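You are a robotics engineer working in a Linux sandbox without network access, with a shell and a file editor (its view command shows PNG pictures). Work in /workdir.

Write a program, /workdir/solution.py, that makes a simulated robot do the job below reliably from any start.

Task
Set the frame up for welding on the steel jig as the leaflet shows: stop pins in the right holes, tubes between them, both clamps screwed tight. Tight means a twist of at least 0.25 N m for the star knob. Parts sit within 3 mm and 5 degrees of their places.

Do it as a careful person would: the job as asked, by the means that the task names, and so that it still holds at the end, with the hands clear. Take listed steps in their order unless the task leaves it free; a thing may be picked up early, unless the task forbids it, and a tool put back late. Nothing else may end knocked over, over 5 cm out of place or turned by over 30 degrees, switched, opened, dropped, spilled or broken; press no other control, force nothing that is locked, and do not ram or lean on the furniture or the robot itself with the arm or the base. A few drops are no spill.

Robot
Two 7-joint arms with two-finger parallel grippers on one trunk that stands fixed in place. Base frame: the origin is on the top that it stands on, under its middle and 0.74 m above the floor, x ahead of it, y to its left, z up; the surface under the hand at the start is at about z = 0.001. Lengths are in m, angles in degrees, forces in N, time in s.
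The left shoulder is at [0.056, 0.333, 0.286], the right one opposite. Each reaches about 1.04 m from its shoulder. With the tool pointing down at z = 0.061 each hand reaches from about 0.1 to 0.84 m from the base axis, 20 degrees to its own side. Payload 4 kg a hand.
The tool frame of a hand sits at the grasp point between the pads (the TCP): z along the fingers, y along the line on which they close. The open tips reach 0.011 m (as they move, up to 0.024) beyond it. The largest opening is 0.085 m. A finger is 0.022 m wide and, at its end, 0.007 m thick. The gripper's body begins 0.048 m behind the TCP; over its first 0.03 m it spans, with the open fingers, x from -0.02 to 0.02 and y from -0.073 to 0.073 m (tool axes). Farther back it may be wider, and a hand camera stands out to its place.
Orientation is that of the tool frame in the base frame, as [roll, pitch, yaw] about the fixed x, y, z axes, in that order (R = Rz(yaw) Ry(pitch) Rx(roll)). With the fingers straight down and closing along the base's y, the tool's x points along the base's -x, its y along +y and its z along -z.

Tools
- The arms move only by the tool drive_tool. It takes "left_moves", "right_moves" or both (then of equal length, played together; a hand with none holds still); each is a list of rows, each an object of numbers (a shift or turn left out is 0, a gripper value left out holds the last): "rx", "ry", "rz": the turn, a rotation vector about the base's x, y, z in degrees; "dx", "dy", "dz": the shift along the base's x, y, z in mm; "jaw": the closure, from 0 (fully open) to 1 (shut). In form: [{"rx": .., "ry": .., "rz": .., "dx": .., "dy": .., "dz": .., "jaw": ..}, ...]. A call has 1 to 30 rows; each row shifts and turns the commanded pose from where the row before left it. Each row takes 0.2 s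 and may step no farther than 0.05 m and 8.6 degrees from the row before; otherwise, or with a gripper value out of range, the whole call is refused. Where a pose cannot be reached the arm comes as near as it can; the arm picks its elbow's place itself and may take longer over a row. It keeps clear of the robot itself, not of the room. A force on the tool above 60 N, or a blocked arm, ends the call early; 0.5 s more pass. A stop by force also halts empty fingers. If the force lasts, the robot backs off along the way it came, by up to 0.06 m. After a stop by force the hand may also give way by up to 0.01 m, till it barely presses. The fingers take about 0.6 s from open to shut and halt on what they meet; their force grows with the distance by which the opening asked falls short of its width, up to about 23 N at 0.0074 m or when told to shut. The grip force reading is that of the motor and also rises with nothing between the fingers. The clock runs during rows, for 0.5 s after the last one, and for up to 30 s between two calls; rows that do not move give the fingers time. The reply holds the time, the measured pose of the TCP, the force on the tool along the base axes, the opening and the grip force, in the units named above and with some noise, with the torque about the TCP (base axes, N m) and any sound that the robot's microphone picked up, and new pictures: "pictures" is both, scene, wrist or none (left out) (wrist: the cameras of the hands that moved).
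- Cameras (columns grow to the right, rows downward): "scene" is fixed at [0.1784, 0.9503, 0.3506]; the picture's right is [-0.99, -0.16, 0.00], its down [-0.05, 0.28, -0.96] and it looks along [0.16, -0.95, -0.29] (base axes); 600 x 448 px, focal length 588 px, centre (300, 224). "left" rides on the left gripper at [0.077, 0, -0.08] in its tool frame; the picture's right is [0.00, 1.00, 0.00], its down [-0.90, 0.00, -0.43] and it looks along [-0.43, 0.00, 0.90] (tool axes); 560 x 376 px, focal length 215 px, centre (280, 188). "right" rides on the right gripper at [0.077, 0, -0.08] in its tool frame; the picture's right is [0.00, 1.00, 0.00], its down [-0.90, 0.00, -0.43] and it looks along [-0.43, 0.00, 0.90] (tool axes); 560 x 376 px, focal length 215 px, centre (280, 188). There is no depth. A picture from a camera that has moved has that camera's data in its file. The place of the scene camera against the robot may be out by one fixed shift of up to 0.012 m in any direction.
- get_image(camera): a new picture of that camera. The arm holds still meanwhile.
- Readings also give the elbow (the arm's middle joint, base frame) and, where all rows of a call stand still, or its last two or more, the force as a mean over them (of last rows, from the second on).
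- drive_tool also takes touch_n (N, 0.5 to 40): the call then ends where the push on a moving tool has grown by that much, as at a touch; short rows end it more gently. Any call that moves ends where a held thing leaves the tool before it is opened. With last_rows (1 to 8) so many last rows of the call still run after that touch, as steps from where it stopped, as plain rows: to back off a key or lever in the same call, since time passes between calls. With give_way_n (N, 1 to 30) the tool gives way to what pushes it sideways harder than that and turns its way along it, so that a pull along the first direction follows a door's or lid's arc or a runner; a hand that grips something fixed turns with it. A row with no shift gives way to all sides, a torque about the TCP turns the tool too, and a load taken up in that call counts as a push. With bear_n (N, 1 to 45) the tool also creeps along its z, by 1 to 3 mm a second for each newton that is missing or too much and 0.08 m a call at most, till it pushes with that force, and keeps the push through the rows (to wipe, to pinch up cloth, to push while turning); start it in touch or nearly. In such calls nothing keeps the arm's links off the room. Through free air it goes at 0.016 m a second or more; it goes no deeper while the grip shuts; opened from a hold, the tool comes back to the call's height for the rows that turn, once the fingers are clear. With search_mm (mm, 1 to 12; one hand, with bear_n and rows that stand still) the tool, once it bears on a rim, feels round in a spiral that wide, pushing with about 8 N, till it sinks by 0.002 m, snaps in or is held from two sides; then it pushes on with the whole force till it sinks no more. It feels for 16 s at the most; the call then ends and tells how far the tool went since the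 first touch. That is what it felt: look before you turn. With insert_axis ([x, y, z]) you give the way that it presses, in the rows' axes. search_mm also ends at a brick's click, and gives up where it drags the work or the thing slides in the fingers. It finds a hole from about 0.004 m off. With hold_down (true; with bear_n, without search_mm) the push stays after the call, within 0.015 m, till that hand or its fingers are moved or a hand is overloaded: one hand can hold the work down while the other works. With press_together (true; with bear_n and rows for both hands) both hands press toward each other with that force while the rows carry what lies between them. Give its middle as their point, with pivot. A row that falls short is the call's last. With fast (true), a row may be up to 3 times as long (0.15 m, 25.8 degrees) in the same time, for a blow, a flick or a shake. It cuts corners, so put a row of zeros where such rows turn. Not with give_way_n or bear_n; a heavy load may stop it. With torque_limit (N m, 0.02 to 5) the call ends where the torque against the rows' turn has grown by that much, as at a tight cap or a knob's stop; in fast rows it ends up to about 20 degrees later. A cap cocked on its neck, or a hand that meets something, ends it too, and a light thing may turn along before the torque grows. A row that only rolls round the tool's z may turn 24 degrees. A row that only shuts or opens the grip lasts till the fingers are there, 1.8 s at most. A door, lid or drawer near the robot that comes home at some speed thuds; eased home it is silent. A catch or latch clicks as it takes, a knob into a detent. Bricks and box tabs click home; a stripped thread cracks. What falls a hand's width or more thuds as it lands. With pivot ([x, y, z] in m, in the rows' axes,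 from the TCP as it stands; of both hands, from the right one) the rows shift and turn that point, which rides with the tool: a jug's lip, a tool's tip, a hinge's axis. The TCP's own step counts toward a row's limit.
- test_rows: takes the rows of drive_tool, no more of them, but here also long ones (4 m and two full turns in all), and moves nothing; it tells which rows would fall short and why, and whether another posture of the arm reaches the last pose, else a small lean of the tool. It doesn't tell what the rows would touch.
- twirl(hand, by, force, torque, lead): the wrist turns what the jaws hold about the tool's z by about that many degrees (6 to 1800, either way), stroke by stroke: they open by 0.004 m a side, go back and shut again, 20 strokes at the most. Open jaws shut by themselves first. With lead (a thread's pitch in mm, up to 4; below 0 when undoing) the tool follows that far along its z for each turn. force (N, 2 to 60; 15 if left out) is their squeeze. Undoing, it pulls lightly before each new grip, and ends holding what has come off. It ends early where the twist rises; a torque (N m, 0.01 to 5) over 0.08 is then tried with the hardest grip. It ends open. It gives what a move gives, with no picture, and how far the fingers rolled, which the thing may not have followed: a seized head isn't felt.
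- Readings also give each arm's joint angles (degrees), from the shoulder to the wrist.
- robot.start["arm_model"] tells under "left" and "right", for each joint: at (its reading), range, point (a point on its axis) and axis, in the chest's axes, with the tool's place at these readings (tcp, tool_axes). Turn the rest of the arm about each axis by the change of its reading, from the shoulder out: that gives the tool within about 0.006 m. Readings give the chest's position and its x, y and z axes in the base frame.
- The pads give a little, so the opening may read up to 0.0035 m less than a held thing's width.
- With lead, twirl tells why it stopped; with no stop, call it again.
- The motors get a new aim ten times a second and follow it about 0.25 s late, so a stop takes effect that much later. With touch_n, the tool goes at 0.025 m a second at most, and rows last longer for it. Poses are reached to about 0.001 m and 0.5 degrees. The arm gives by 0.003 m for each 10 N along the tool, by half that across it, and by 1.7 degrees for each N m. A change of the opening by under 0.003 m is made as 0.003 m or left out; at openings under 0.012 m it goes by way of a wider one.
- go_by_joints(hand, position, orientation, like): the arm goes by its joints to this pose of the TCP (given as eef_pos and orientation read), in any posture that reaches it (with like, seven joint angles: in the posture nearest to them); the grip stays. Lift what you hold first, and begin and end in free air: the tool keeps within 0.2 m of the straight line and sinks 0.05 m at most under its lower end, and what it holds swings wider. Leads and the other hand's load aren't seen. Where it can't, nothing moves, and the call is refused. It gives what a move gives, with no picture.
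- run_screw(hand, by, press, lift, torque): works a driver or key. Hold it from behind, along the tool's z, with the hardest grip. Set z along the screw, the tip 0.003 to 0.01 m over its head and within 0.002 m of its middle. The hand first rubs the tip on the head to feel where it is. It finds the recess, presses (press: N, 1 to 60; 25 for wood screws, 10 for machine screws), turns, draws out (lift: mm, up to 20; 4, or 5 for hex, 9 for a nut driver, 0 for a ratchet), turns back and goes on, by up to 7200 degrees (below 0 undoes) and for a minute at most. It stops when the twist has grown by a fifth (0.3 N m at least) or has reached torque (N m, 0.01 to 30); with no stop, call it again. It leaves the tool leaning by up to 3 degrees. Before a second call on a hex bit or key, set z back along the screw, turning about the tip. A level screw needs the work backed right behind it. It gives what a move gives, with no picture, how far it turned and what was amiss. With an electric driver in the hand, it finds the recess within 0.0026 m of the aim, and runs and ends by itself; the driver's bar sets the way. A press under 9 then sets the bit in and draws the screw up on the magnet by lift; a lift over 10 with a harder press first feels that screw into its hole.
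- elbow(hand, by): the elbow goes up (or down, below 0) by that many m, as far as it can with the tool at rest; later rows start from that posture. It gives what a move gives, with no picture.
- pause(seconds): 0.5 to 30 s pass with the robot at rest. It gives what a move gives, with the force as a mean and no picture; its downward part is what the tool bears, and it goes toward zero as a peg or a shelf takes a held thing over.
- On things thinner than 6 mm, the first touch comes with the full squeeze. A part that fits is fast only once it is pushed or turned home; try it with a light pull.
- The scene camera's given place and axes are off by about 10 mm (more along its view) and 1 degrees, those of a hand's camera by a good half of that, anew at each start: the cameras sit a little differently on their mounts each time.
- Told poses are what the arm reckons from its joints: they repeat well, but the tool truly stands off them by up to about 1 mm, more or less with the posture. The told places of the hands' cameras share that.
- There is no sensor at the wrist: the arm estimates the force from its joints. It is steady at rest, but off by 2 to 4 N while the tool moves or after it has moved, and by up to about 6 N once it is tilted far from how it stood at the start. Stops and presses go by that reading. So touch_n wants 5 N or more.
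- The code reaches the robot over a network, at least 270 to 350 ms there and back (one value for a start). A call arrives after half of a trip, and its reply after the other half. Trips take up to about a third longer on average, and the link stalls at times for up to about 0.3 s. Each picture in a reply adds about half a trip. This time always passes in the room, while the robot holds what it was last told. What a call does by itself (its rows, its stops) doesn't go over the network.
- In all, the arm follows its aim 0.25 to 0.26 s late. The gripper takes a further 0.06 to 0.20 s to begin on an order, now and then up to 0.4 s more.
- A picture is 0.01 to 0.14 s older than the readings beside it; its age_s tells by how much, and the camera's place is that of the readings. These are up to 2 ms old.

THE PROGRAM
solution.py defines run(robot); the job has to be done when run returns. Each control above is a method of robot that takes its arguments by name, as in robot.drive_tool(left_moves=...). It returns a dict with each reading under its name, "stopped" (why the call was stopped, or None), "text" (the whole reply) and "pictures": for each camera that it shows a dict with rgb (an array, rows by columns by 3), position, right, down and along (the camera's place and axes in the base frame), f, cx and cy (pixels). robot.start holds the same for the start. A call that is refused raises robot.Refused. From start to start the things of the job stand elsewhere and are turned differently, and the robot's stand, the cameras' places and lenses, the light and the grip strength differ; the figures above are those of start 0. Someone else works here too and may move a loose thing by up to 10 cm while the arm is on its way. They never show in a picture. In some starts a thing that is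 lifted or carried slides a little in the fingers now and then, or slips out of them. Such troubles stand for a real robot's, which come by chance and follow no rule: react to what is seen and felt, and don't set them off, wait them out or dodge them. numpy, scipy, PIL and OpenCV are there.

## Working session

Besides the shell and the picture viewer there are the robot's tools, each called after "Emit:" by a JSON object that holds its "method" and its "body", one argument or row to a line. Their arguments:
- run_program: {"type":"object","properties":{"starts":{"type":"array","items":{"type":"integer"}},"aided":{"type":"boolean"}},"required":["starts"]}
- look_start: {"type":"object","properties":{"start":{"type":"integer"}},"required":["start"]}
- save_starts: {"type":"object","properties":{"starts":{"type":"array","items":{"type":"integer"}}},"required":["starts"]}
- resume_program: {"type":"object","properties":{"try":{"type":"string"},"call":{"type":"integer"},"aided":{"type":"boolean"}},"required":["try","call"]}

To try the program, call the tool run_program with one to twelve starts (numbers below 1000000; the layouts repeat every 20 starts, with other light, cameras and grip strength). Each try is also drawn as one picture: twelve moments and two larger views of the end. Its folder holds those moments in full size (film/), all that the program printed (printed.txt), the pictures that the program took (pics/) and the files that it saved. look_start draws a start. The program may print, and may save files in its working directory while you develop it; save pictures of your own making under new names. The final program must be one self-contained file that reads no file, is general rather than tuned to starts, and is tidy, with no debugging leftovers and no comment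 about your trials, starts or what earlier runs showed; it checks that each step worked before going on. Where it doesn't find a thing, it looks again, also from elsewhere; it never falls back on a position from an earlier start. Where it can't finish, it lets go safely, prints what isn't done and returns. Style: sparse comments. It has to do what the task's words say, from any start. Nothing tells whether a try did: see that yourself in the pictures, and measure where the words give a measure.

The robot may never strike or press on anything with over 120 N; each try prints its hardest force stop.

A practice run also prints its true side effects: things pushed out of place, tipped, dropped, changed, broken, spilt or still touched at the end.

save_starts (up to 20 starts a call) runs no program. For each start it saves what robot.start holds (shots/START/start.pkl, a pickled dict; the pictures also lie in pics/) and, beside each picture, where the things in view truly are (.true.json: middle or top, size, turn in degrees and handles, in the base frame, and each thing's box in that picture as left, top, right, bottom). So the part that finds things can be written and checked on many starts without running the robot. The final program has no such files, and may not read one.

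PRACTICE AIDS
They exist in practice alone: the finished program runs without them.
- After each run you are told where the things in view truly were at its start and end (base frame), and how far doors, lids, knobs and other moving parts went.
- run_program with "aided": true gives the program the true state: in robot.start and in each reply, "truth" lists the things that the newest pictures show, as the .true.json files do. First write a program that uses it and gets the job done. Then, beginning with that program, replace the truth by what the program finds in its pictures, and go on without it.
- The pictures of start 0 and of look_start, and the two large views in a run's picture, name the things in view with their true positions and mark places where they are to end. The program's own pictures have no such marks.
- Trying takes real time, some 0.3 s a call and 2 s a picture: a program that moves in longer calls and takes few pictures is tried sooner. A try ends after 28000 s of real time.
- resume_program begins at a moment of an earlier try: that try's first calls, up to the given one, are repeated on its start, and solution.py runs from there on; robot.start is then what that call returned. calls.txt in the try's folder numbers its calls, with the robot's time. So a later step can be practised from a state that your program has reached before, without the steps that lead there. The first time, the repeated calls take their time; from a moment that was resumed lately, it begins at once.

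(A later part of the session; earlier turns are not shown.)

```bash
cd /workdir && cat src/40_bench.py src/45_lookout.py
```

```text
class Part:
    def __init__(self, kind, T, strayed):
        self.kind, self.T, self.strayed = kind, T, strayed

    @property
    def middle(self):
        return apply(self.T, self.kind.middle)


class Bench:
    """What is known of the work place, and the moves among its things."""
    CELL = 0.005

    def __init__(self, robot):
        self.link = Link(robot)
        self.arms = self.link.arms
        self.jig = self.rack = None
        self.leaflet = -0.32, 0.32
        self.parts = []
        self.cells = np.dstack([*np.mgrid[-0.55:0.42:self.CELL, -0.65:0.8:self.CELL]])
        self.bare = np.zeros(self.cells.shape[:2], bool)
        self.outline = np.zeros((1, 1, 2), np.int32)

    def stands(self):
        """The leaflet stand behind the jig, and the room kept for the next work place's."""
        if self.jig is None:
            return []
        slope = pose(R=turn((0, 1, 0), 27)) @ pose((0.08, 0, 0.14))
        return [Box(self.jig @ pose((0.165, (a + b) / 2, -PLATE_Z)) @ slope, (0.08, (b - a) / 2, 0.165))
                for a, b in (self.leaflet, (0.57, 1.05))]

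    def plate(self):
        return Box(self.jig @ pose((0, 0, -PLATE_Z / 2)), (0.125, 0.175, PLATE_Z / 2))

    def fittings(self):
        """The jig's two studs and the lugs that bolt it down."""
        return ([Box(self.jig @ pose((0, y, 0)), (0.004, 0.004, STUD_Z - PLATE_Z)) for y in (-0.05, 0.05)]
                + [Box(self.jig @ pose((0, 0, -PLATE_Z)), (0.02, 0.191, 0.005))])

    def things(self, without=None):
        """What a part may rest on, besides the bench top."""
        skipped = [without] + [arm.held for arm in self.arms]
        return ([self.plate()] + [self.rack] * (self.rack is not None)
                + [box for part in self.parts if part not in skipped for box in part.kind.boxes(part.T)])

    def obstacles(self, without=None):
        fixed = [Box(pose((0, 0, -0.5)), (3, 3, 0.5))] + self.link.trunk()
        if self.jig is None:
            return fixed + [Box(pose((0.9, 0, 0)), (0.45, 3, 0.28))]
        wall = Box(self.jig @ pose((0.91, 0, 0)), (0.5, 3, 3))
        return fixed + [wall] + self.stands() + self.fittings() + self.things(without)

    def floor(self, z=0.0):
        """The cells of the bench top, in the base frame."""
        return apply(self.jig, np.dstack([self.cells, np.full(self.bare.shape, z - PLATE_Z)]))

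    def cell_of(self, points):
        at = np.round((apply(inv(self.jig), points)[..., :2] - self.cells[0, 0]) / self.CELL).astype(int)
        return tuple(np.moveaxis(np.clip(at, 0, np.array(self.bare.shape) - 1), -1, 0))

    def way(self, arm, A, B, roll, gaps, load, grasp, links=()):
        """The lowest route from A to B that passes everything, or None."""
        balls, margin = np.vstack([hand_balls(gap) for gap in gaps]), 0.015
        obstacles = [*self.obstacles(load), Box(SAME, (3, 3, 0.025)), *links]
        if load:
            points = load.kind.balls
            balls = np.vstack([balls, np.c_[apply(inv(grasp), points[:, :3]), points[:, 3]]])
            margin = 0.007 + 0.03 * load.kind.length
        for height in np.arange(max(min(A[2, 3], B[2, 3]), 0.05), 0.42, 0.012):
            for pace in (1, 3, 1 / 3):
                path = arm.route(A, B, height, roll, pace)
                across = [T for P, Q in zip(path[:-2], path[1:-1]) for T in (P, (P + Q) / 2, Q)]
                if (all(0.247 < arm.posture(T)[1] < 0.732 for T in path)
                        and clearance(balls, across, obstacles) > margin):
                    return path
        return None

    def travel(self, arm, T, gap=None):
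        """Takes a hand, with what it holds, to a pose; tells whether it found a way."""
        other = self.link.other(arm)
        if T is not self.rest(arm):
            self.park(other)
        for again in (False, True):
            path = self.way(arm, arm.aim, T, arm.roll(), (arm.gap, arm.gap if gap is None else gap), arm.held, arm.grasp, other.links())
            if path and arm.reaches(path):
                arm.move(path, 0.03 if arm.held else 0.048, gap)
                if not arm.held and arm.swivel() > 25:
                    arm.straighten()
                return True
            if arm.held or again or arm.swivel() < 8 or not arm.straighten():
                break
        return False

    @lru_cache
    def rest(self, arm):
        return pose(arm.foot + turn(UP, 62 * arm.side) @ (0.41, 0, 0.29), R=tool_axes(62 * arm.side + 180))

    def park(self, arm):
        rest = self.rest(arm)
        if apart(arm.aim, rest)[0] > 0.02 and not (self.travel(arm, rest) or arm.straighten(rest)):
            raise Trouble(f'the {arm.name} arm cannot get out of the way')

    def withdraw(self, arm, by):
        for way, length in product((away(arm.aim), -arm.aim[:3, 2]), (by, 0.065, 0.04)):
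            T = shifted(arm.aim, way * length)
            if 0.247 < arm.posture(T)[1] < 0.73 and arm.reaches([T]):
                return arm.move(T)
        arm.shift(away(arm.aim) * 0.04)


def around(middle, radius):
    return middle + np.c_[np.vstack([ring(radius, 12), ring(radius / 2, 6)]), np.zeros(18)]


class Lookout(Bench):
    """Finds the jig and the parts with the hand cameras."""
    STATIONS = [(0, 0.33), (0.05, -0.33), (-0.2, -0.33), (-0.22, -0.05), (-0.2, 0.25), (0.22, 0.4),
                (-0.2, 0.5), (-0.4, -0.33), (0.25, -0.38), (0, 0), (0.03, 0.55), (-0.36, 0.12)]
    LEVELS = np.array([0, RACK_Z, PLATE_Z, PLATE_Z + 0.025, PLATE_Z + 0.04])

    def __init__(self, robot):
        super().__init__(robot)
        self.last_seen = {}

    def screens(self, arm):
        return self.stands() + self.link.trunk() + self.link.other(arm).links() + arm.links()[:1]

    def look(self, arm):
        arm.move(arm.aim, pictures='wrist')
        arm.view = View(arm, self.link.reply['pictures'][arm.name], self.screens(arm))
        return arm.view

    def look_at(self, points, height, unlike=(), side=(0, 0, 0)):
        """A view of some points from above or somewhat from a side, unlike certain earlier views."""
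        middle, options = points.mean(0), []
        obstacles, balls, screens = self.obstacles(), hand_balls(Arm.FULL), self.stands() + self.link.trunk()
        for arm in self.arms:
            roll = arm.roll()
            for yaw, (lean, slant) in product(range(0, 360, 30), ((0, 6), (0, 18), (0, 32), (-20, -8), (-20, 4))):
                R = tool_axes(yaw, lean)
                eye = middle + turn(UP, yaw) @ (-height * np.tan(np.radians(slant)), 0, height)
                T = pose(eye - R @ arm.eye[:3, 3], R=R)
                cost = arm.strain(T)
                if cost < np.inf and clearance(balls, T, obstacles + self.link.berth(arm)) > 0.02:
                    steep = unit(eye - points)[:, 2] * Camera(arm, T, Arm.FULL, screens).shows(points)
                    cost += 8 * (1 - steep.mean()) + abs(arm.posture(T)[0][6] - roll) / 400 + apart(T, arm.aim)[0]
                    cost += sum(4 * ramp(np.linalg.norm(unit(v.p - middle) - unit(eye - middle)), 0.45, 0.1) for v in unlike)
                    options.append((cost + 6 * ramp(abs(unit(eye - middle) @ side), 0.45, 0.2), arm, T))
        for _, arm, T in sorted(options, key=lambda option: option[0])[:8]:
            if self.travel(arm, T, Arm.FULL):
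                return self.look(arm)
        return None

    def find_the_jig(self):
        views = [View(arm, self.link.reply['pictures'][arm.name], []) for arm in self.arms]
        guess = max(map(find_jig, views), key=lambda found: found[1])[0]
        for arm in self.arms:
            arm.move(pose((min(arm.aim[0, 3], 0.44), arm.aim[1, 3], 0.33), R=arm.aim[:3, :3]))
        views = []
        for middle in [guess[:3, 3], *((0.33, y, PLATE_Z) for y in (0, -0.25, 0.25, -0.5, 0.5))]:
            for _ in range(2):
                view = self.look_at(around(np.minimum(middle, (0.42, 1, 1)), 0.18), 0.38, views[-1:])
                if view is None:
                    break
                views.append(view)
                jig, count = find_jig(view)
                if count > 26:
                    self.jig = jig
                    return view.arm
                if count < 14:
                    break
                middle = jig[:3, 3]
        raise Stuck('the jig was not found')

    def calibrate(self, arm):
        """Finds how the camera sits on the hand, and the jig to a fraction of a millimetre."""
        views, side = [], np.sign(arm.roll()) or 1
        obstacles, balls, holes = self.obstacles(), hand_balls(Arm.FULL), apply(self.jig, HOLES)
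        for roll, height in ((115, 0.2), (60, 0.15), (0, 0.24), (-60, 0.15), (-115, 0.2), (-90, 0.27), (30, 0.2)):
            options = []
            for x, y in product((-0.12, -0.06, 0, 0.05), np.arange(-0.18, 0.19, 0.06)):
                p = apply(self.jig, (x, y, height - PLATE_Z))
                T = pose(p, R=tool_axes(heading(p - arm.foot) + 180 + side * roll))
                if arm.strain(T) < np.inf and clearance(balls, T, obstacles) > 0.02:
                    spread = min([0.14] + [np.linalg.norm(p[:2] - v.tool[:2, 3]) for v in views])
                    count = Camera(arm, T, Arm.FULL, []).shows(holes).sum()
                    options.append((arm.strain(T) - min(count, 24) / 6 - 14 * spread, T))
            if options and self.travel(arm, min(options, key=lambda option: option[0])[1], Arm.FULL):
                views.append(self.look(arm))
            if len(views) >= 5:
                eye, jig, good = calibrate(views, arm.eye, self.jig)
                if good:
                    arm.eye, arm.jig, self.jig = eye, jig, jig
                    arm.white = plate_colour(views, jig)
                    return views
        raise Stuck(f'the {arm.name} camera could not be set by the jig')

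    def find_the_leaflet(self, views):
        y = np.arange(-0.45, 0.45, 0.005)
        foot = apply(self.jig, np.c_[np.full_like(y, 0.181), y, np.full_like(y, 0.015 - PLATE_Z)])
        paper = 0
        for view in views:
            view.screens = view.screens[len(self.stands()):]
            paper = paper + view.shows(foot) * (1 - 2 * sample(view.tints['green'], view.project(foot)))
        middle = y[np.convolve(np.clip(paper, -1, 1), np.ones(85), 'same').argmax()]
        if abs(middle) < 0.2:
            self.leaflet = middle - 0.22, middle + 0.22

    def fit(self, kind, T, views, spread, without=None):
        seated = kind is PIN and T[2, 2] > 0.95
        seat = [Box(T @ pose((0, 0, -0.02)), (0.05, 0.05, 0.02))] * int(seated)
        return Fit(kind, T, views, self.things(without) + seat).refine(spread)

    def plausible(self, fit):
        """Whether a fit is good and leaves the part over the bench and outside everything else."""
        middle, skin = apply(fit.T, fit.kind.middle), apply(fit.T, fit.kind.skin[:, :3])
        upper = np.c_[skin - middle, np.zeros(len(skin))][skin[:, 2] > middle[2] - 0.002]
        others = self.things() + self.stands() + self.link.trunk()
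        return (fit.good and cv2.pointPolygonTest(self.outline, np.float32(self.cell_of(middle)), True) > -3
                and clearance(0.6 * upper, pose(middle), others) > -0.003
                and clearance(upper, pose(middle), [self.plate()]) > -0.003)

    def note(self, kind, T, strayed=False):
        part = Part(kind, T, strayed)
        self.parts.append(part)
        if part.middle[2] < 0.022:
            self.bare |= kind.boxes(T)[0].distance(self.floor(part.middle[2])) < 0.02
        return part

    def missing(self, kind):
        return kind.count - sum(part.kind is kind for part in self.parts)

    def map_bench(self, view):
        floor = self.floor()
        seen = view.shows(floor) & (np.linalg.norm(floor - view.p, axis=2) < 0.55)
        self.bare |= seen & (sample(view.tints['green'], view.project(floor)) > 0.6)
        solid = np.argwhere(ndimage.binary_opening(self.bare, iterations=2))
        if len(solid):
            self.outline = cv2.convexHull(solid.astype(np.int32))

    def scan(self, view, kinds, middle, radius):
        """Takes in the parts that stand upright in a view, on the bench top or in the rack."""
        for kind in kinds:
            for _, T in candidates(view, kind, SAME, RACK_Z * (kind is PIN), middle, radius, 2 * kind.count + 2):
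                if all(np.linalg.norm(part.T[:3, 3] - T[:3, 3]) > 0.015 for part in self.parts):
                    fit = self.fit(kind, T, [view], kind.level(3))
                    if fit.shown > 0.99 and self.plausible(fit) and self.missing(kind):
                        self.note(kind, fit.T)
        pins = np.array([part.T[:2, 3] for part in self.parts if part.kind is PIN])
        if self.rack is None and len(pins) == PIN.count:
            (x, y), size, yaw = cv2.minAreaRect((pins * 1000).astype(np.float32))
            self.rack = Box(pose((x / 1000, y / 1000, RACK_Z / 2), yaw), (*(np.array(size) / 2000 + 0.029), RACK_Z / 2))

    def survey(self):
        views = {station: [] for station in self.STATIONS}
        for station in self.STATIONS * 2:
            kinds = [kind for kind in KINDS if self.missing(kind)]
            if not kinds:
                return
            middle = apply(self.jig, (*station, -PLATE_Z))
            view = self.look_at(around(middle, 0.16), 0.36, views[station])
            if view:
                views[station].append(view)
                self.map_bench(view)
                self.scan(view, kinds, middle, 0.27)

    def at_rest(self, kind, T, floor, view):
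        """How a part that seems to lie at T on a level floor would rest on the things there, or None."""
        middle, along = apply(T, kind.middle), pose(yaw=heading(T[:, 0]))
        s = np.linspace(-1, 1, 31) * (kind.length / 2 - 0.006) * kind.slender
        z = np.arange(0.001, 0.1, 0.002)
        column = (middle * (1, 1, 0) + s[:, None] * along[:3, 0])[:, None] + z[:, None] * UP
        inside = np.any([box.distance(column) < 0 for box in self.things()], axis=0)
        heights, slopes = (inside * (z + 0.001)).max(1), np.linspace(-0.6, 0.6, 121)
        levels = (heights - slopes[:, None] * s).max(1)
        k = (levels + 0.005 * np.abs(slopes)).argmin()
        if abs(levels[k] - floor) > 0.012:
            return None
        ray = view.p - middle
        tilt = pose(middle, R=turn(along[:3, 1], -np.degrees(np.arctan(slopes[k])))) @ pose(-middle)
        return shifted(tilt @ T, ray / ray[2] * (levels[k] - floor))

    def unclaimed(self, kind, T, view):
        """Whether a pose is out of line with every part of its kind that is accounted for."""
        ray = unit(apply(T, kind.middle) - view.p)
        return all(np.linalg.norm(np.cross(part.middle - view.p, ray)) > 0.008
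                   for part in self.parts if part.kind is kind)

    def sightings(self, kind, view, middle, radius, hints=()):
        """The ways in which a stray part may lie near a point, going by one view."""
        guesses, kept = [], list(hints)
        for stance, floor in product(kind.stances, (0, 0.018, 0.035, 0.055, 0.075)):
            for score, T in candidates(view, kind, stance, floor, middle, radius, 6 + kind.count):
                guesses.append((score + 0.1 * (stance is SAME), self.at_rest(kind, T, floor, view)))
        for _, T in sorted(guesses, key=lambda guess: -guess[0]):
            if (T is not None and self.unclaimed(kind, T, view)
                    and not any(close(kind.alike(T, other), other, 0.005, 10) for other in kept)):
                kept.append(T)
        fits = [self.fit(kind, T, [view], kind.loose(3)) for T in kept[:20]]
        fits = [fit for fit in fits if fit.match > 0.6 and fit.tint > 0.3 and fit.shown > 0.4]
        return sorted((fit for fit in fits if self.unclaimed(kind, fit.T, view)),
                      key=lambda fit: -fit.agreement - 0.15 * self.plausible(fit))

    def levelled(self, fit):
        """A fit made exactly level if it nearly is, on the nearest known height."""
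        kind, T = fit.kind, fit.T
        if kind is PIN and abs(T[2, 2]) < 0.99:
            T = fit.T = T @ pose(yaw=heading(T[2, :2]) - 90)
        axis = T[:3, np.abs(T[2, :3]).argmax()]
        axis = axis * np.sign(axis[2])
        lean, middle = np.degrees(np.arccos(min(axis[2], 1))), apply(T, kind.middle)
        if lean < 12 and abs(T[2, 0]) * kind.length * kind.slender < 0.007:
            T = pose(middle, R=turn(unit(np.cross(axis, UP)), lean)) @ pose(-middle) @ T
            bases = [apply(T, kind.balls[:, :3])[:, 2].min()] + [T[2, 3]] * bool(T[2, 2] > 0.99)
            drop = min((level - base for level, base in product(self.LEVELS, bases)), key=abs)
            level = self.fit(kind, shifted(T, UP * drop), fit.views, kind.level(2))
            if abs(drop) < 0.006 and self.evidence(level) > 0.8 * self.evidence(fit):
                return level
        return fit

    @staticmethod
    def evidence(fit):
        """How many edges bear a fit out, allowing each view its own small error of place."""
        spread = np.array([0.0007, 0.0007, 0.0007, 0.003, 0.003, 0.003])
        frame = pose(apply(fit.T, fit.kind.middle))
        return sum(Fit(fit.kind, fit.T, [view], fit.boxes).settle(frame, spread).evidence for view in fit.views)

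    def identify(self, kind, guesses, views):
        """The fit, among some guesses and their lookalikes, that the views bear out best, or None."""
        fits = [self.fit(kind, T, views, kind.loose(4)) for T in guesses]
        for T in [fit.T for fit in sorted(fits, key=lambda fit: -fit.evidence)[:2] if fit.match > 0.5]:
            fits += [self.fit(kind, T @ twin, views, kind.loose(2)) for twin in kind.twins]
        fits = [fit for fit in fits if fit.shown > 0.6 and self.plausible(fit)]
        if not fits:
            return None
        best = max(fits, key=lambda fit: self.evidence(fit) * (fit.agreement + 0.06 * abs(fit.T[2, 2])) ** 2)
        return self.levelled(best)

    def find_near(self, kind, middle, radius, first, hints):
        """The fit of a stray part near a point, from a view and a second, closer one, or None."""
        guesses = [fit.T for fit in self.sightings(kind, first, middle, radius + 0.04, hints)[:8]]
        if not guesses:
            return None
        middle = apply(guesses[0], kind.middle)
        side = guesses[0][:3, 2] * (kind is LONG and abs(guesses[0][2, 2]) < 0.5)
        second = self.look_at(around(middle, 0.03 + kind.length / 2), 0.2 + 0.3 * kind.length, [first], side)
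        if second is None:
            return None
        guesses += [fit.T for fit in self.sightings(kind, second, middle, 0.07)[:4]]
        return self.identify(kind, guesses, [first, second])

    def seek(self, kind, near, hints=()):
        """Looks for a stray part near a point, then all over the bench until a find leaves no doubt."""
        near = near * (1, 1, 0)
        stations = sorted(apply(self.jig, np.c_[self.STATIONS, np.full(len(self.STATIONS), -PLATE_Z)]),
                          key=lambda station: np.linalg.norm(station - near))
        views, best = [], None
        for middle, radius in [(near, 0.11), (near, 0.18), (near, 0.18)] + [(station, 0.2) for station in stations]:
            view = self.look_at(around(middle, radius + kind.length / 4), 0.22 + 0.7 * radius, views[-2:])
            if view:
                views.append(view)
                self.map_bench(view)
                fit = self.find_near(kind, middle, radius, view, hints)
                if fit and (best is None or fit.agreement > best.agreement):
                    best = fit
            # A dark gap between other things can pass for a knob.
            if best and (kind is not KNOB or best.agreement > 0.76):
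                break
        return best and self.note(kind, best.T, strayed=True)

    def find_again(self, part):
        self.parts.remove(part)
        self.last_seen[part.kind] = part.middle
        on_plate = shifted(part.T, UP * (PLATE_Z + part.kind.middle[2] - part.middle[2]))
        self.seek(part.kind, part.middle, [part.T, on_plate])

    def spot(self, part, view):
        """Measures a part anew; tells whether it is still there."""
        kind, level = part.kind, np.abs(part.T[2, :3]).max() > 0.99999
        for mm in (2, 6):
            fit = self.fit(kind, part.T, [view], kind.level(mm) if level else (mm, mm, 1, 2, 1, kind.level(mm)[5]), part)
            if fit.good or mm == 2 and fit.match > 0.8 and fit.tint > 0.45:
                part.T = kind.alike(fit.T, part.T)
                return True
        return False

    def in_hand(self, arm, kind, view):
        """Measures how a part sits in the fingers."""
        known = Fit(kind, view.tool @ inv(arm.grasp), [view]).rate()
        skew = 3 if kind is KNOB and arm.held.strayed else 0.3
        for mm, degrees in ((2, 3), (5, 8), (12, 15)):
            spread = mm, 0.5, mm, skew, degrees, 0.3 if kind.slender else 3
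            fit = Fit(kind, known.T, [view]).refine(spread, view.tool)
            # An edge behind a slender part can pass for its end, so a jump has to fit clearly better.
            jump = apart(fit.T, known.T)[0] > 0.0007
            if kind.slender and known.agreement > 0.6 and fit.match < known.match + 0.03 * jump:
                return True
            if fit.agreement > 0.6:
                arm.grasp = inv(kind.alike(fit.T, known.T)) @ view.tool
                return True
        return False
```

```bash
cd /workdir && cat src/48_handler.py
```

```text
Stop = namedtuple('Stop', 'cost T gap roll')
Plan = namedtuple('Plan', 'cost arm grip pick drop path', defaults=[None])


class Handler(Lookout):
    """Takes parts up and lays them down."""
    STEEPEST, SLANT_COST = 66, 1 / 12

    def __init__(self, robot):
        super().__init__(robot)
        self.shunned = []

    def dislike(self, arm, tool):
        """The cost of coming near poses that have failed with this arm."""
        gaps = [apart(tool, T) for other, T in self.shunned if other is arm]
        cost = sum(1.5 + 6 * ramp(askew, 25, 8) for off, askew in gaps if off < 0.05)
        return cost if cost < 7 else np.inf

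    def stops(self, arm, kind, T, grip, spares, obstacles):
        """The ways in which a hand can stand with a grip at a part at T, given room for wider openings."""
        found, obstacles = [], obstacles + self.link.berth(arm)
        for same in T @ kind.symmetries:
            tool = same @ grip.T
            slant = np.degrees(np.arccos(np.clip(-tool[2, 2], -1, 1)))
            if slant > self.STEEPEST or arm.strain(shifted(tool, UP * 0.07)) == np.inf:
                continue
            cost = arm.strain(tool) + self.dislike(arm, tool) + slant * self.SLANT_COST
            if cost == np.inf:
                continue
            way = [shifted(tool, away(tool) * h) for h in (0, 0.012, 0.03, 0.06)]
            for k, spare in enumerate(spares):
                balls, gap = hand_balls(grip.width + spare), grip.width + max(spare - 0.005, 0.007)
                body = balls[balls[:, 3] > 0.005]
                room = clearance(balls, way, obstacles)
                if room > 0.001 and clearance(body, tool, kind.boxes(same)) > -0.001:
                    crowd = ramp(clearance(body, way, obstacles), 0.02, 0) + ramp(room, 0.0025, 0)
                    found.append(Stop(cost + crowd + 0.6 * k * k, tool, gap, arm.posture(tool)[0][6]))
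                    break
        return found

    def picks(self, part, T):
        """A function that gives the stops at which an arm can take a part at T by one of its grips."""
        obstacles = self.obstacles(part)

        @lru_cache(None)
        def of(arm, k):
            found = []
            for stop in self.stops(arm, part.kind, T, part.kind.grips[k], (0.017, 0.012, 0.007), obstacles):
                off, askew = apart(shifted(stop.T, UP * 0.1), arm.aim)
                tips = apply(stop.T, np.outer((1, -1), (0, stop.gap / 2 + 0.008, 0)) + (0, 0, 0.02))
                unknown = (tips[:, 2] < 0.02) & ~self.bare[self.cell_of(tips)]
                found.append(stop._replace(cost=stop.cost + off + askew / 300 + unknown.mean()))
            return found
        return of

    def plans(self, part, T, goal, picks):
        """The ways to take a part from T to a goal, the handiest first."""
        kind, obstacles, found = part.kind, self.obstacles(part), []
        slants = np.array([kind.slants(T), kind.slants(goal)])
        bounds = [grip.cost for grip in kind.grips] + slants.sum(0) * self.SLANT_COST
        for k in np.argsort(bounds):
            if slants[:, k].max() > self.STEEPEST:
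                continue
            found.sort(key=lambda plan: -plan.cost)
            while found and found[-1].cost < bounds[k] + 0.3:
                yield found.pop()
            grip = kind.grips[k]
            for arm in self.arms:
                drops = picks(arm, k) and self.stops(arm, kind, goal, grip, (0.006,), obstacles)
                pairs = [Plan(grip.cost + pick.cost + drop.cost + abs(drop.roll - pick.roll) / 150, arm, grip, pick, drop)
                         for pick, drop in product(picks(arm, k), drops)]
                found += sorted(pairs, key=lambda plan: plan.cost)[:4]
        yield from sorted(found, key=lambda plan: plan.cost)

    def plan(self, part, T, goal, picks=None):
        """The handiest way to take a part from T to a goal for which there is a route, or None."""
        failed = []
        for plan in self.plans(part, T, goal, picks or self.picks(part, T)):
            if any(arm is plan.arm and max(apart(a, plan.pick.T)[1], apart(b, plan.drop.T)[1]) < 20 for arm, a, b in failed):
                continue
            over = shifted(plan.drop.T, UP * 0.04)
            path = self.way(plan.arm, plan.pick.T, over, plan.pick.roll, [plan.grip.width], part, plan.grip.T)
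            if path:
                return plan._replace(path=path)
            failed.append((plan.arm, plan.pick.T, plan.drop.T))
            if len(failed) > 10:
                break
        return None

    def out_of_the_way(self, p):
        return min(abs(np.linalg.norm((p - arm.foot)[:2]) - 0.43) for arm in self.arms)

    def free_spots(self, part):
        """Poses on the bench top with room for a part, the handiest first."""
        floor = self.floor(0.012)
        room = ndimage.distance_transform_edt(ndimage.binary_closing(self.bare, iterations=2)) * self.CELL
        room = np.min([room] + [box.distance(floor) for box in self.obstacles(part)[1:]], axis=0)
        line = np.outer(np.linspace(-0.5, 0.5, 9), (part.kind.length, 0, 0))
        spots = []
        for p, yaw in product(floor[::8, ::8][room[::8, ::8] > 0.035] * (1, 1, 0), range(0, 360, 30)):
            T = pose(p, yaw)
            clear = room[self.cell_of(apply(T, line))].min()
            if clear > 0.03:
                cost = 3 * np.linalg.norm(p - part.middle) + 8 * self.out_of_the_way(p) - 40 * min(clear, 0.07)
                spots.append((cost + CHANCE.random(), T))
        return [T for _, T in sorted(spots, key=lambda spot: spot[0])[:50]]

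    def detour(self, part, goal=None):
        """A plan that lays a part down where it can go on to a goal, or else as upright as can be."""
        picks, spots, fallback = self.picks(part, part.T), self.free_spots(part), None
        for release, stance in part.kind.releases():
            plans = ((self.plan(part, part.T, spot @ release, picks), spot @ stance) for spot in spots)
            for plan, after in islice((each for each in plans if each[0]), 4):
                if goal is None or self.plan(part, after, goal):
                    return plan
                fallback = fallback or plan
        return fallback

    def shun(self, arm, T):
        self.shunned.append((arm, T))
        return False

    def pick(self, part, plan):
        """Takes a part up by a plan; gives False if that has to be planned anew."""
        arm, pick, before = plan.arm, plan.pick.T, part.T
        hover = 0.14 if part.kind is LONG else 0.085
        hovers = [shifted(pick, way * h) for h in (hover, hover - 0.03) for way in (away(pick), UP)]
        if not any(arm.strain(T) < np.inf and self.travel(arm, T, plan.pick.gap) for T in hovers):
            return self.shun(arm, pick)
        if not self.spot(part, self.look(arm)):
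            self.shun(arm, pick)
            self.find_again(part)
            raise Trouble(f'the {part.kind.name} is not where it was')
        off, askew = apart(part.T, before)
        if off > 0.006 or askew > 8:
            return False
        pick = part.T @ inv(before) @ pick
        start = shifted(pick, away(pick) * 0.036)
        if not arm.reaches([start, pick, *plan.path, plan.drop.T]):
            return self.shun(arm, plan.drop.T if arm.reaches([start, pick, plan.path[0]]) else pick)
        arm.move(start)
        if arm.shift(pick[:3, 3] - arm.at[:3, 3], step=0.005, touch_n=9):
            arm.shift(away(pick) * 0.0015)
        if apart(arm.at, pick)[0] < 0.005:
            if self.close_on(arm, part, pick, plan.grip):
                return True
            arm.grip(plan.pick.gap)
        arm.move(shifted(pick, away(pick) * 0.06))
        return self.shun(arm, pick)

    def close_on(self, arm, part, pick, grip):
        """Shuts the fingers; tells whether they hold the part as they should."""
        arm.grip(0)
        if abs(arm.gap - grip.width) > 0.004:
            arm.grip(0)
        if abs(arm.gap - grip.width) > 0.004:
            return False
        arm.grasp = grip.T @ pose(apply(inv(pick), arm.at[:3, 3]) * (1, 0, 1))
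        if part.kind.slender and not self.in_hand(arm, part.kind, self.look(arm)):
            return False
        arm.held, arm.width, part.T = part, arm.gap, pick @ inv(grip.T)
        return True

    def take(self, part, planner):
        """Takes a part up by the first plan that works; gives that plan, or None if there is none."""
        for _ in range(12):
            plan = planner()
            if plan is None or self.pick(part, plan):
                return plan
        self.find_again(part)
        raise Trouble(f'the {part.kind.name} could not be taken')

    def release(self, arm):
        part, arm.held = arm.held, None
        part.T, part.strayed = arm.at @ inv(arm.grasp), True
        arm.grip(min(arm.gap + 0.007, Arm.FULL))
        self.withdraw(arm, 0.13 if part.kind is LONG else 0.09)
        return part

    def set_down(self, arm, T):
        """Lays the held part down at T, or failing that where it is, and finds out how it lies."""
        depth = arm.at[2, 3]
        if self.travel(arm, shifted(T @ arm.grasp, UP * 0.06)):
            self.in_hand(arm, arm.held.kind, self.look(arm))
            arm.move(shifted(T @ arm.grasp, UP * 0.03))
            depth = 0.036
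        else:
            self.shun(arm, T @ arm.grasp)
        arm.shift(-UP * depth, step=0.005, touch_n=6)
        self.find_again(self.release(arm))

    def lay_aside(self, part, goal=None):
        plan = self.take(part, lambda: self.detour(part, goal))
        if plan:
            self.set_down(plan.arm, plan.drop.T @ inv(plan.grip.T))
        return plan is not None

    def ways_out(self, part):
        """Level shifts that give a part more room, the best first."""
        rim = apply(part.T, part.kind.balls[:, :3])
        low = rim[:, 2].min()
        walls = [box for box in self.obstacles(part) if box.top > low + 0.006]

        def room(by):
            return np.min([box.distance(rim + by) for box in walls], axis=0)

        def unsafe(by):
            if low > RACK_Z + 0.004:
                return float(self.plate().distance((part.middle + by) * (1, 1, 0) + UP * PLATE_Z / 2) > -0.015)
            return 1 - self.bare[self.cell_of(rim + by)].mean()

        def cost(by):
            cramped = ramp(room(by), 0.025, 0)
            return (4 * cramped.mean() + cramped.max() + 5 * unsafe(by) + 4 * np.linalg.norm(by)
                    + 8 * self.out_of_the_way(part.middle + by))

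        here = np.zeros(3)
        shifts = [np.r_[by, 0] for length in (0.025, 0.045, 0.07, 0.1) for by in ring(length, 24)]
        return sorted((by for by in shifts if cost(by) < cost(here) and unsafe(by) < unsafe(here) + 0.05
                       and min(room(s * by).min() for s in np.linspace(0.1, 1, 10)) > min(room(here).min(), 0.002) - 0.002),
                      key=cost)

    def drag_clear(self, part):
        """Draws a hemmed-in part out under the shut finger tips; tells whether there was a way to."""
        rim, balls = apply(part.T, part.kind.balls[:, :3]), hand_balls(0)
        for by in self.ways_out(part)[:12]:
            options = []
            for arm, along, yaw, lean in product(self.arms, (0, 0.25, -0.25), range(0, 360, 30), (0, 25, -25)):
                spot = part.middle + part.T[:3, 0] * along * part.kind.length * part.kind.slender
                spot[2] = rim[np.linalg.norm((rim - spot)[:, :2], axis=1) < 0.032, 2].max()
                T = pose(spot, R=tool_axes(yaw, lean)) @ pose((0, 0, -tip_reach(0)))
                path = [shifted(T, step) for step in (UP * 0.06, 0, by / 2, by)]
                cost = sum(map(arm.strain, path)) + 8 * abs(along) + abs(lean) / 10 + apart(T, arm.aim)[1] / 300
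                if cost < np.inf and clearance(balls, path, self.obstacles(part) + self.link.berth(arm)) > 0.003:
                    options.append((cost, arm, path))
            for _, arm, path in sorted(options, key=lambda option: option[0])[:3]:
                if self.travel(arm, path[0], 0) and arm.reaches(path):
                    arm.shift(-UP * 0.04)
                    if arm.shift(-UP * 0.03, step=0.005, touch_n=6):
                        arm.move(arm.aim, bear_n=8)
                        arm.shift(by, step=0.005, bear_n=8)
                        part.T = shifted(part.T, by)
                    self.withdraw(arm, 0.07)
                    self.find_again(part)
                    return True
        return False

    def free_hands(self):
        """After a mishap: puts back what is held, and looks for what has slipped out."""
        for arm in self.arms:
            if arm.held and not arm.lost_hold:
                try:
                    self.set_down(arm, arm.held.T)
                except Trouble:
                    if arm.held and not arm.lost_hold:
                        arm.shift(-UP * arm.at[2, 3], step=0.005, touch_n=6)
                        self.find_again(self.release(arm))
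            if arm.held:
                part, arm.held = arm.held, None
                part.T = arm.at @ inv(arm.grasp)
                self.withdraw(arm, 0.08)
                self.find_again(part)
```

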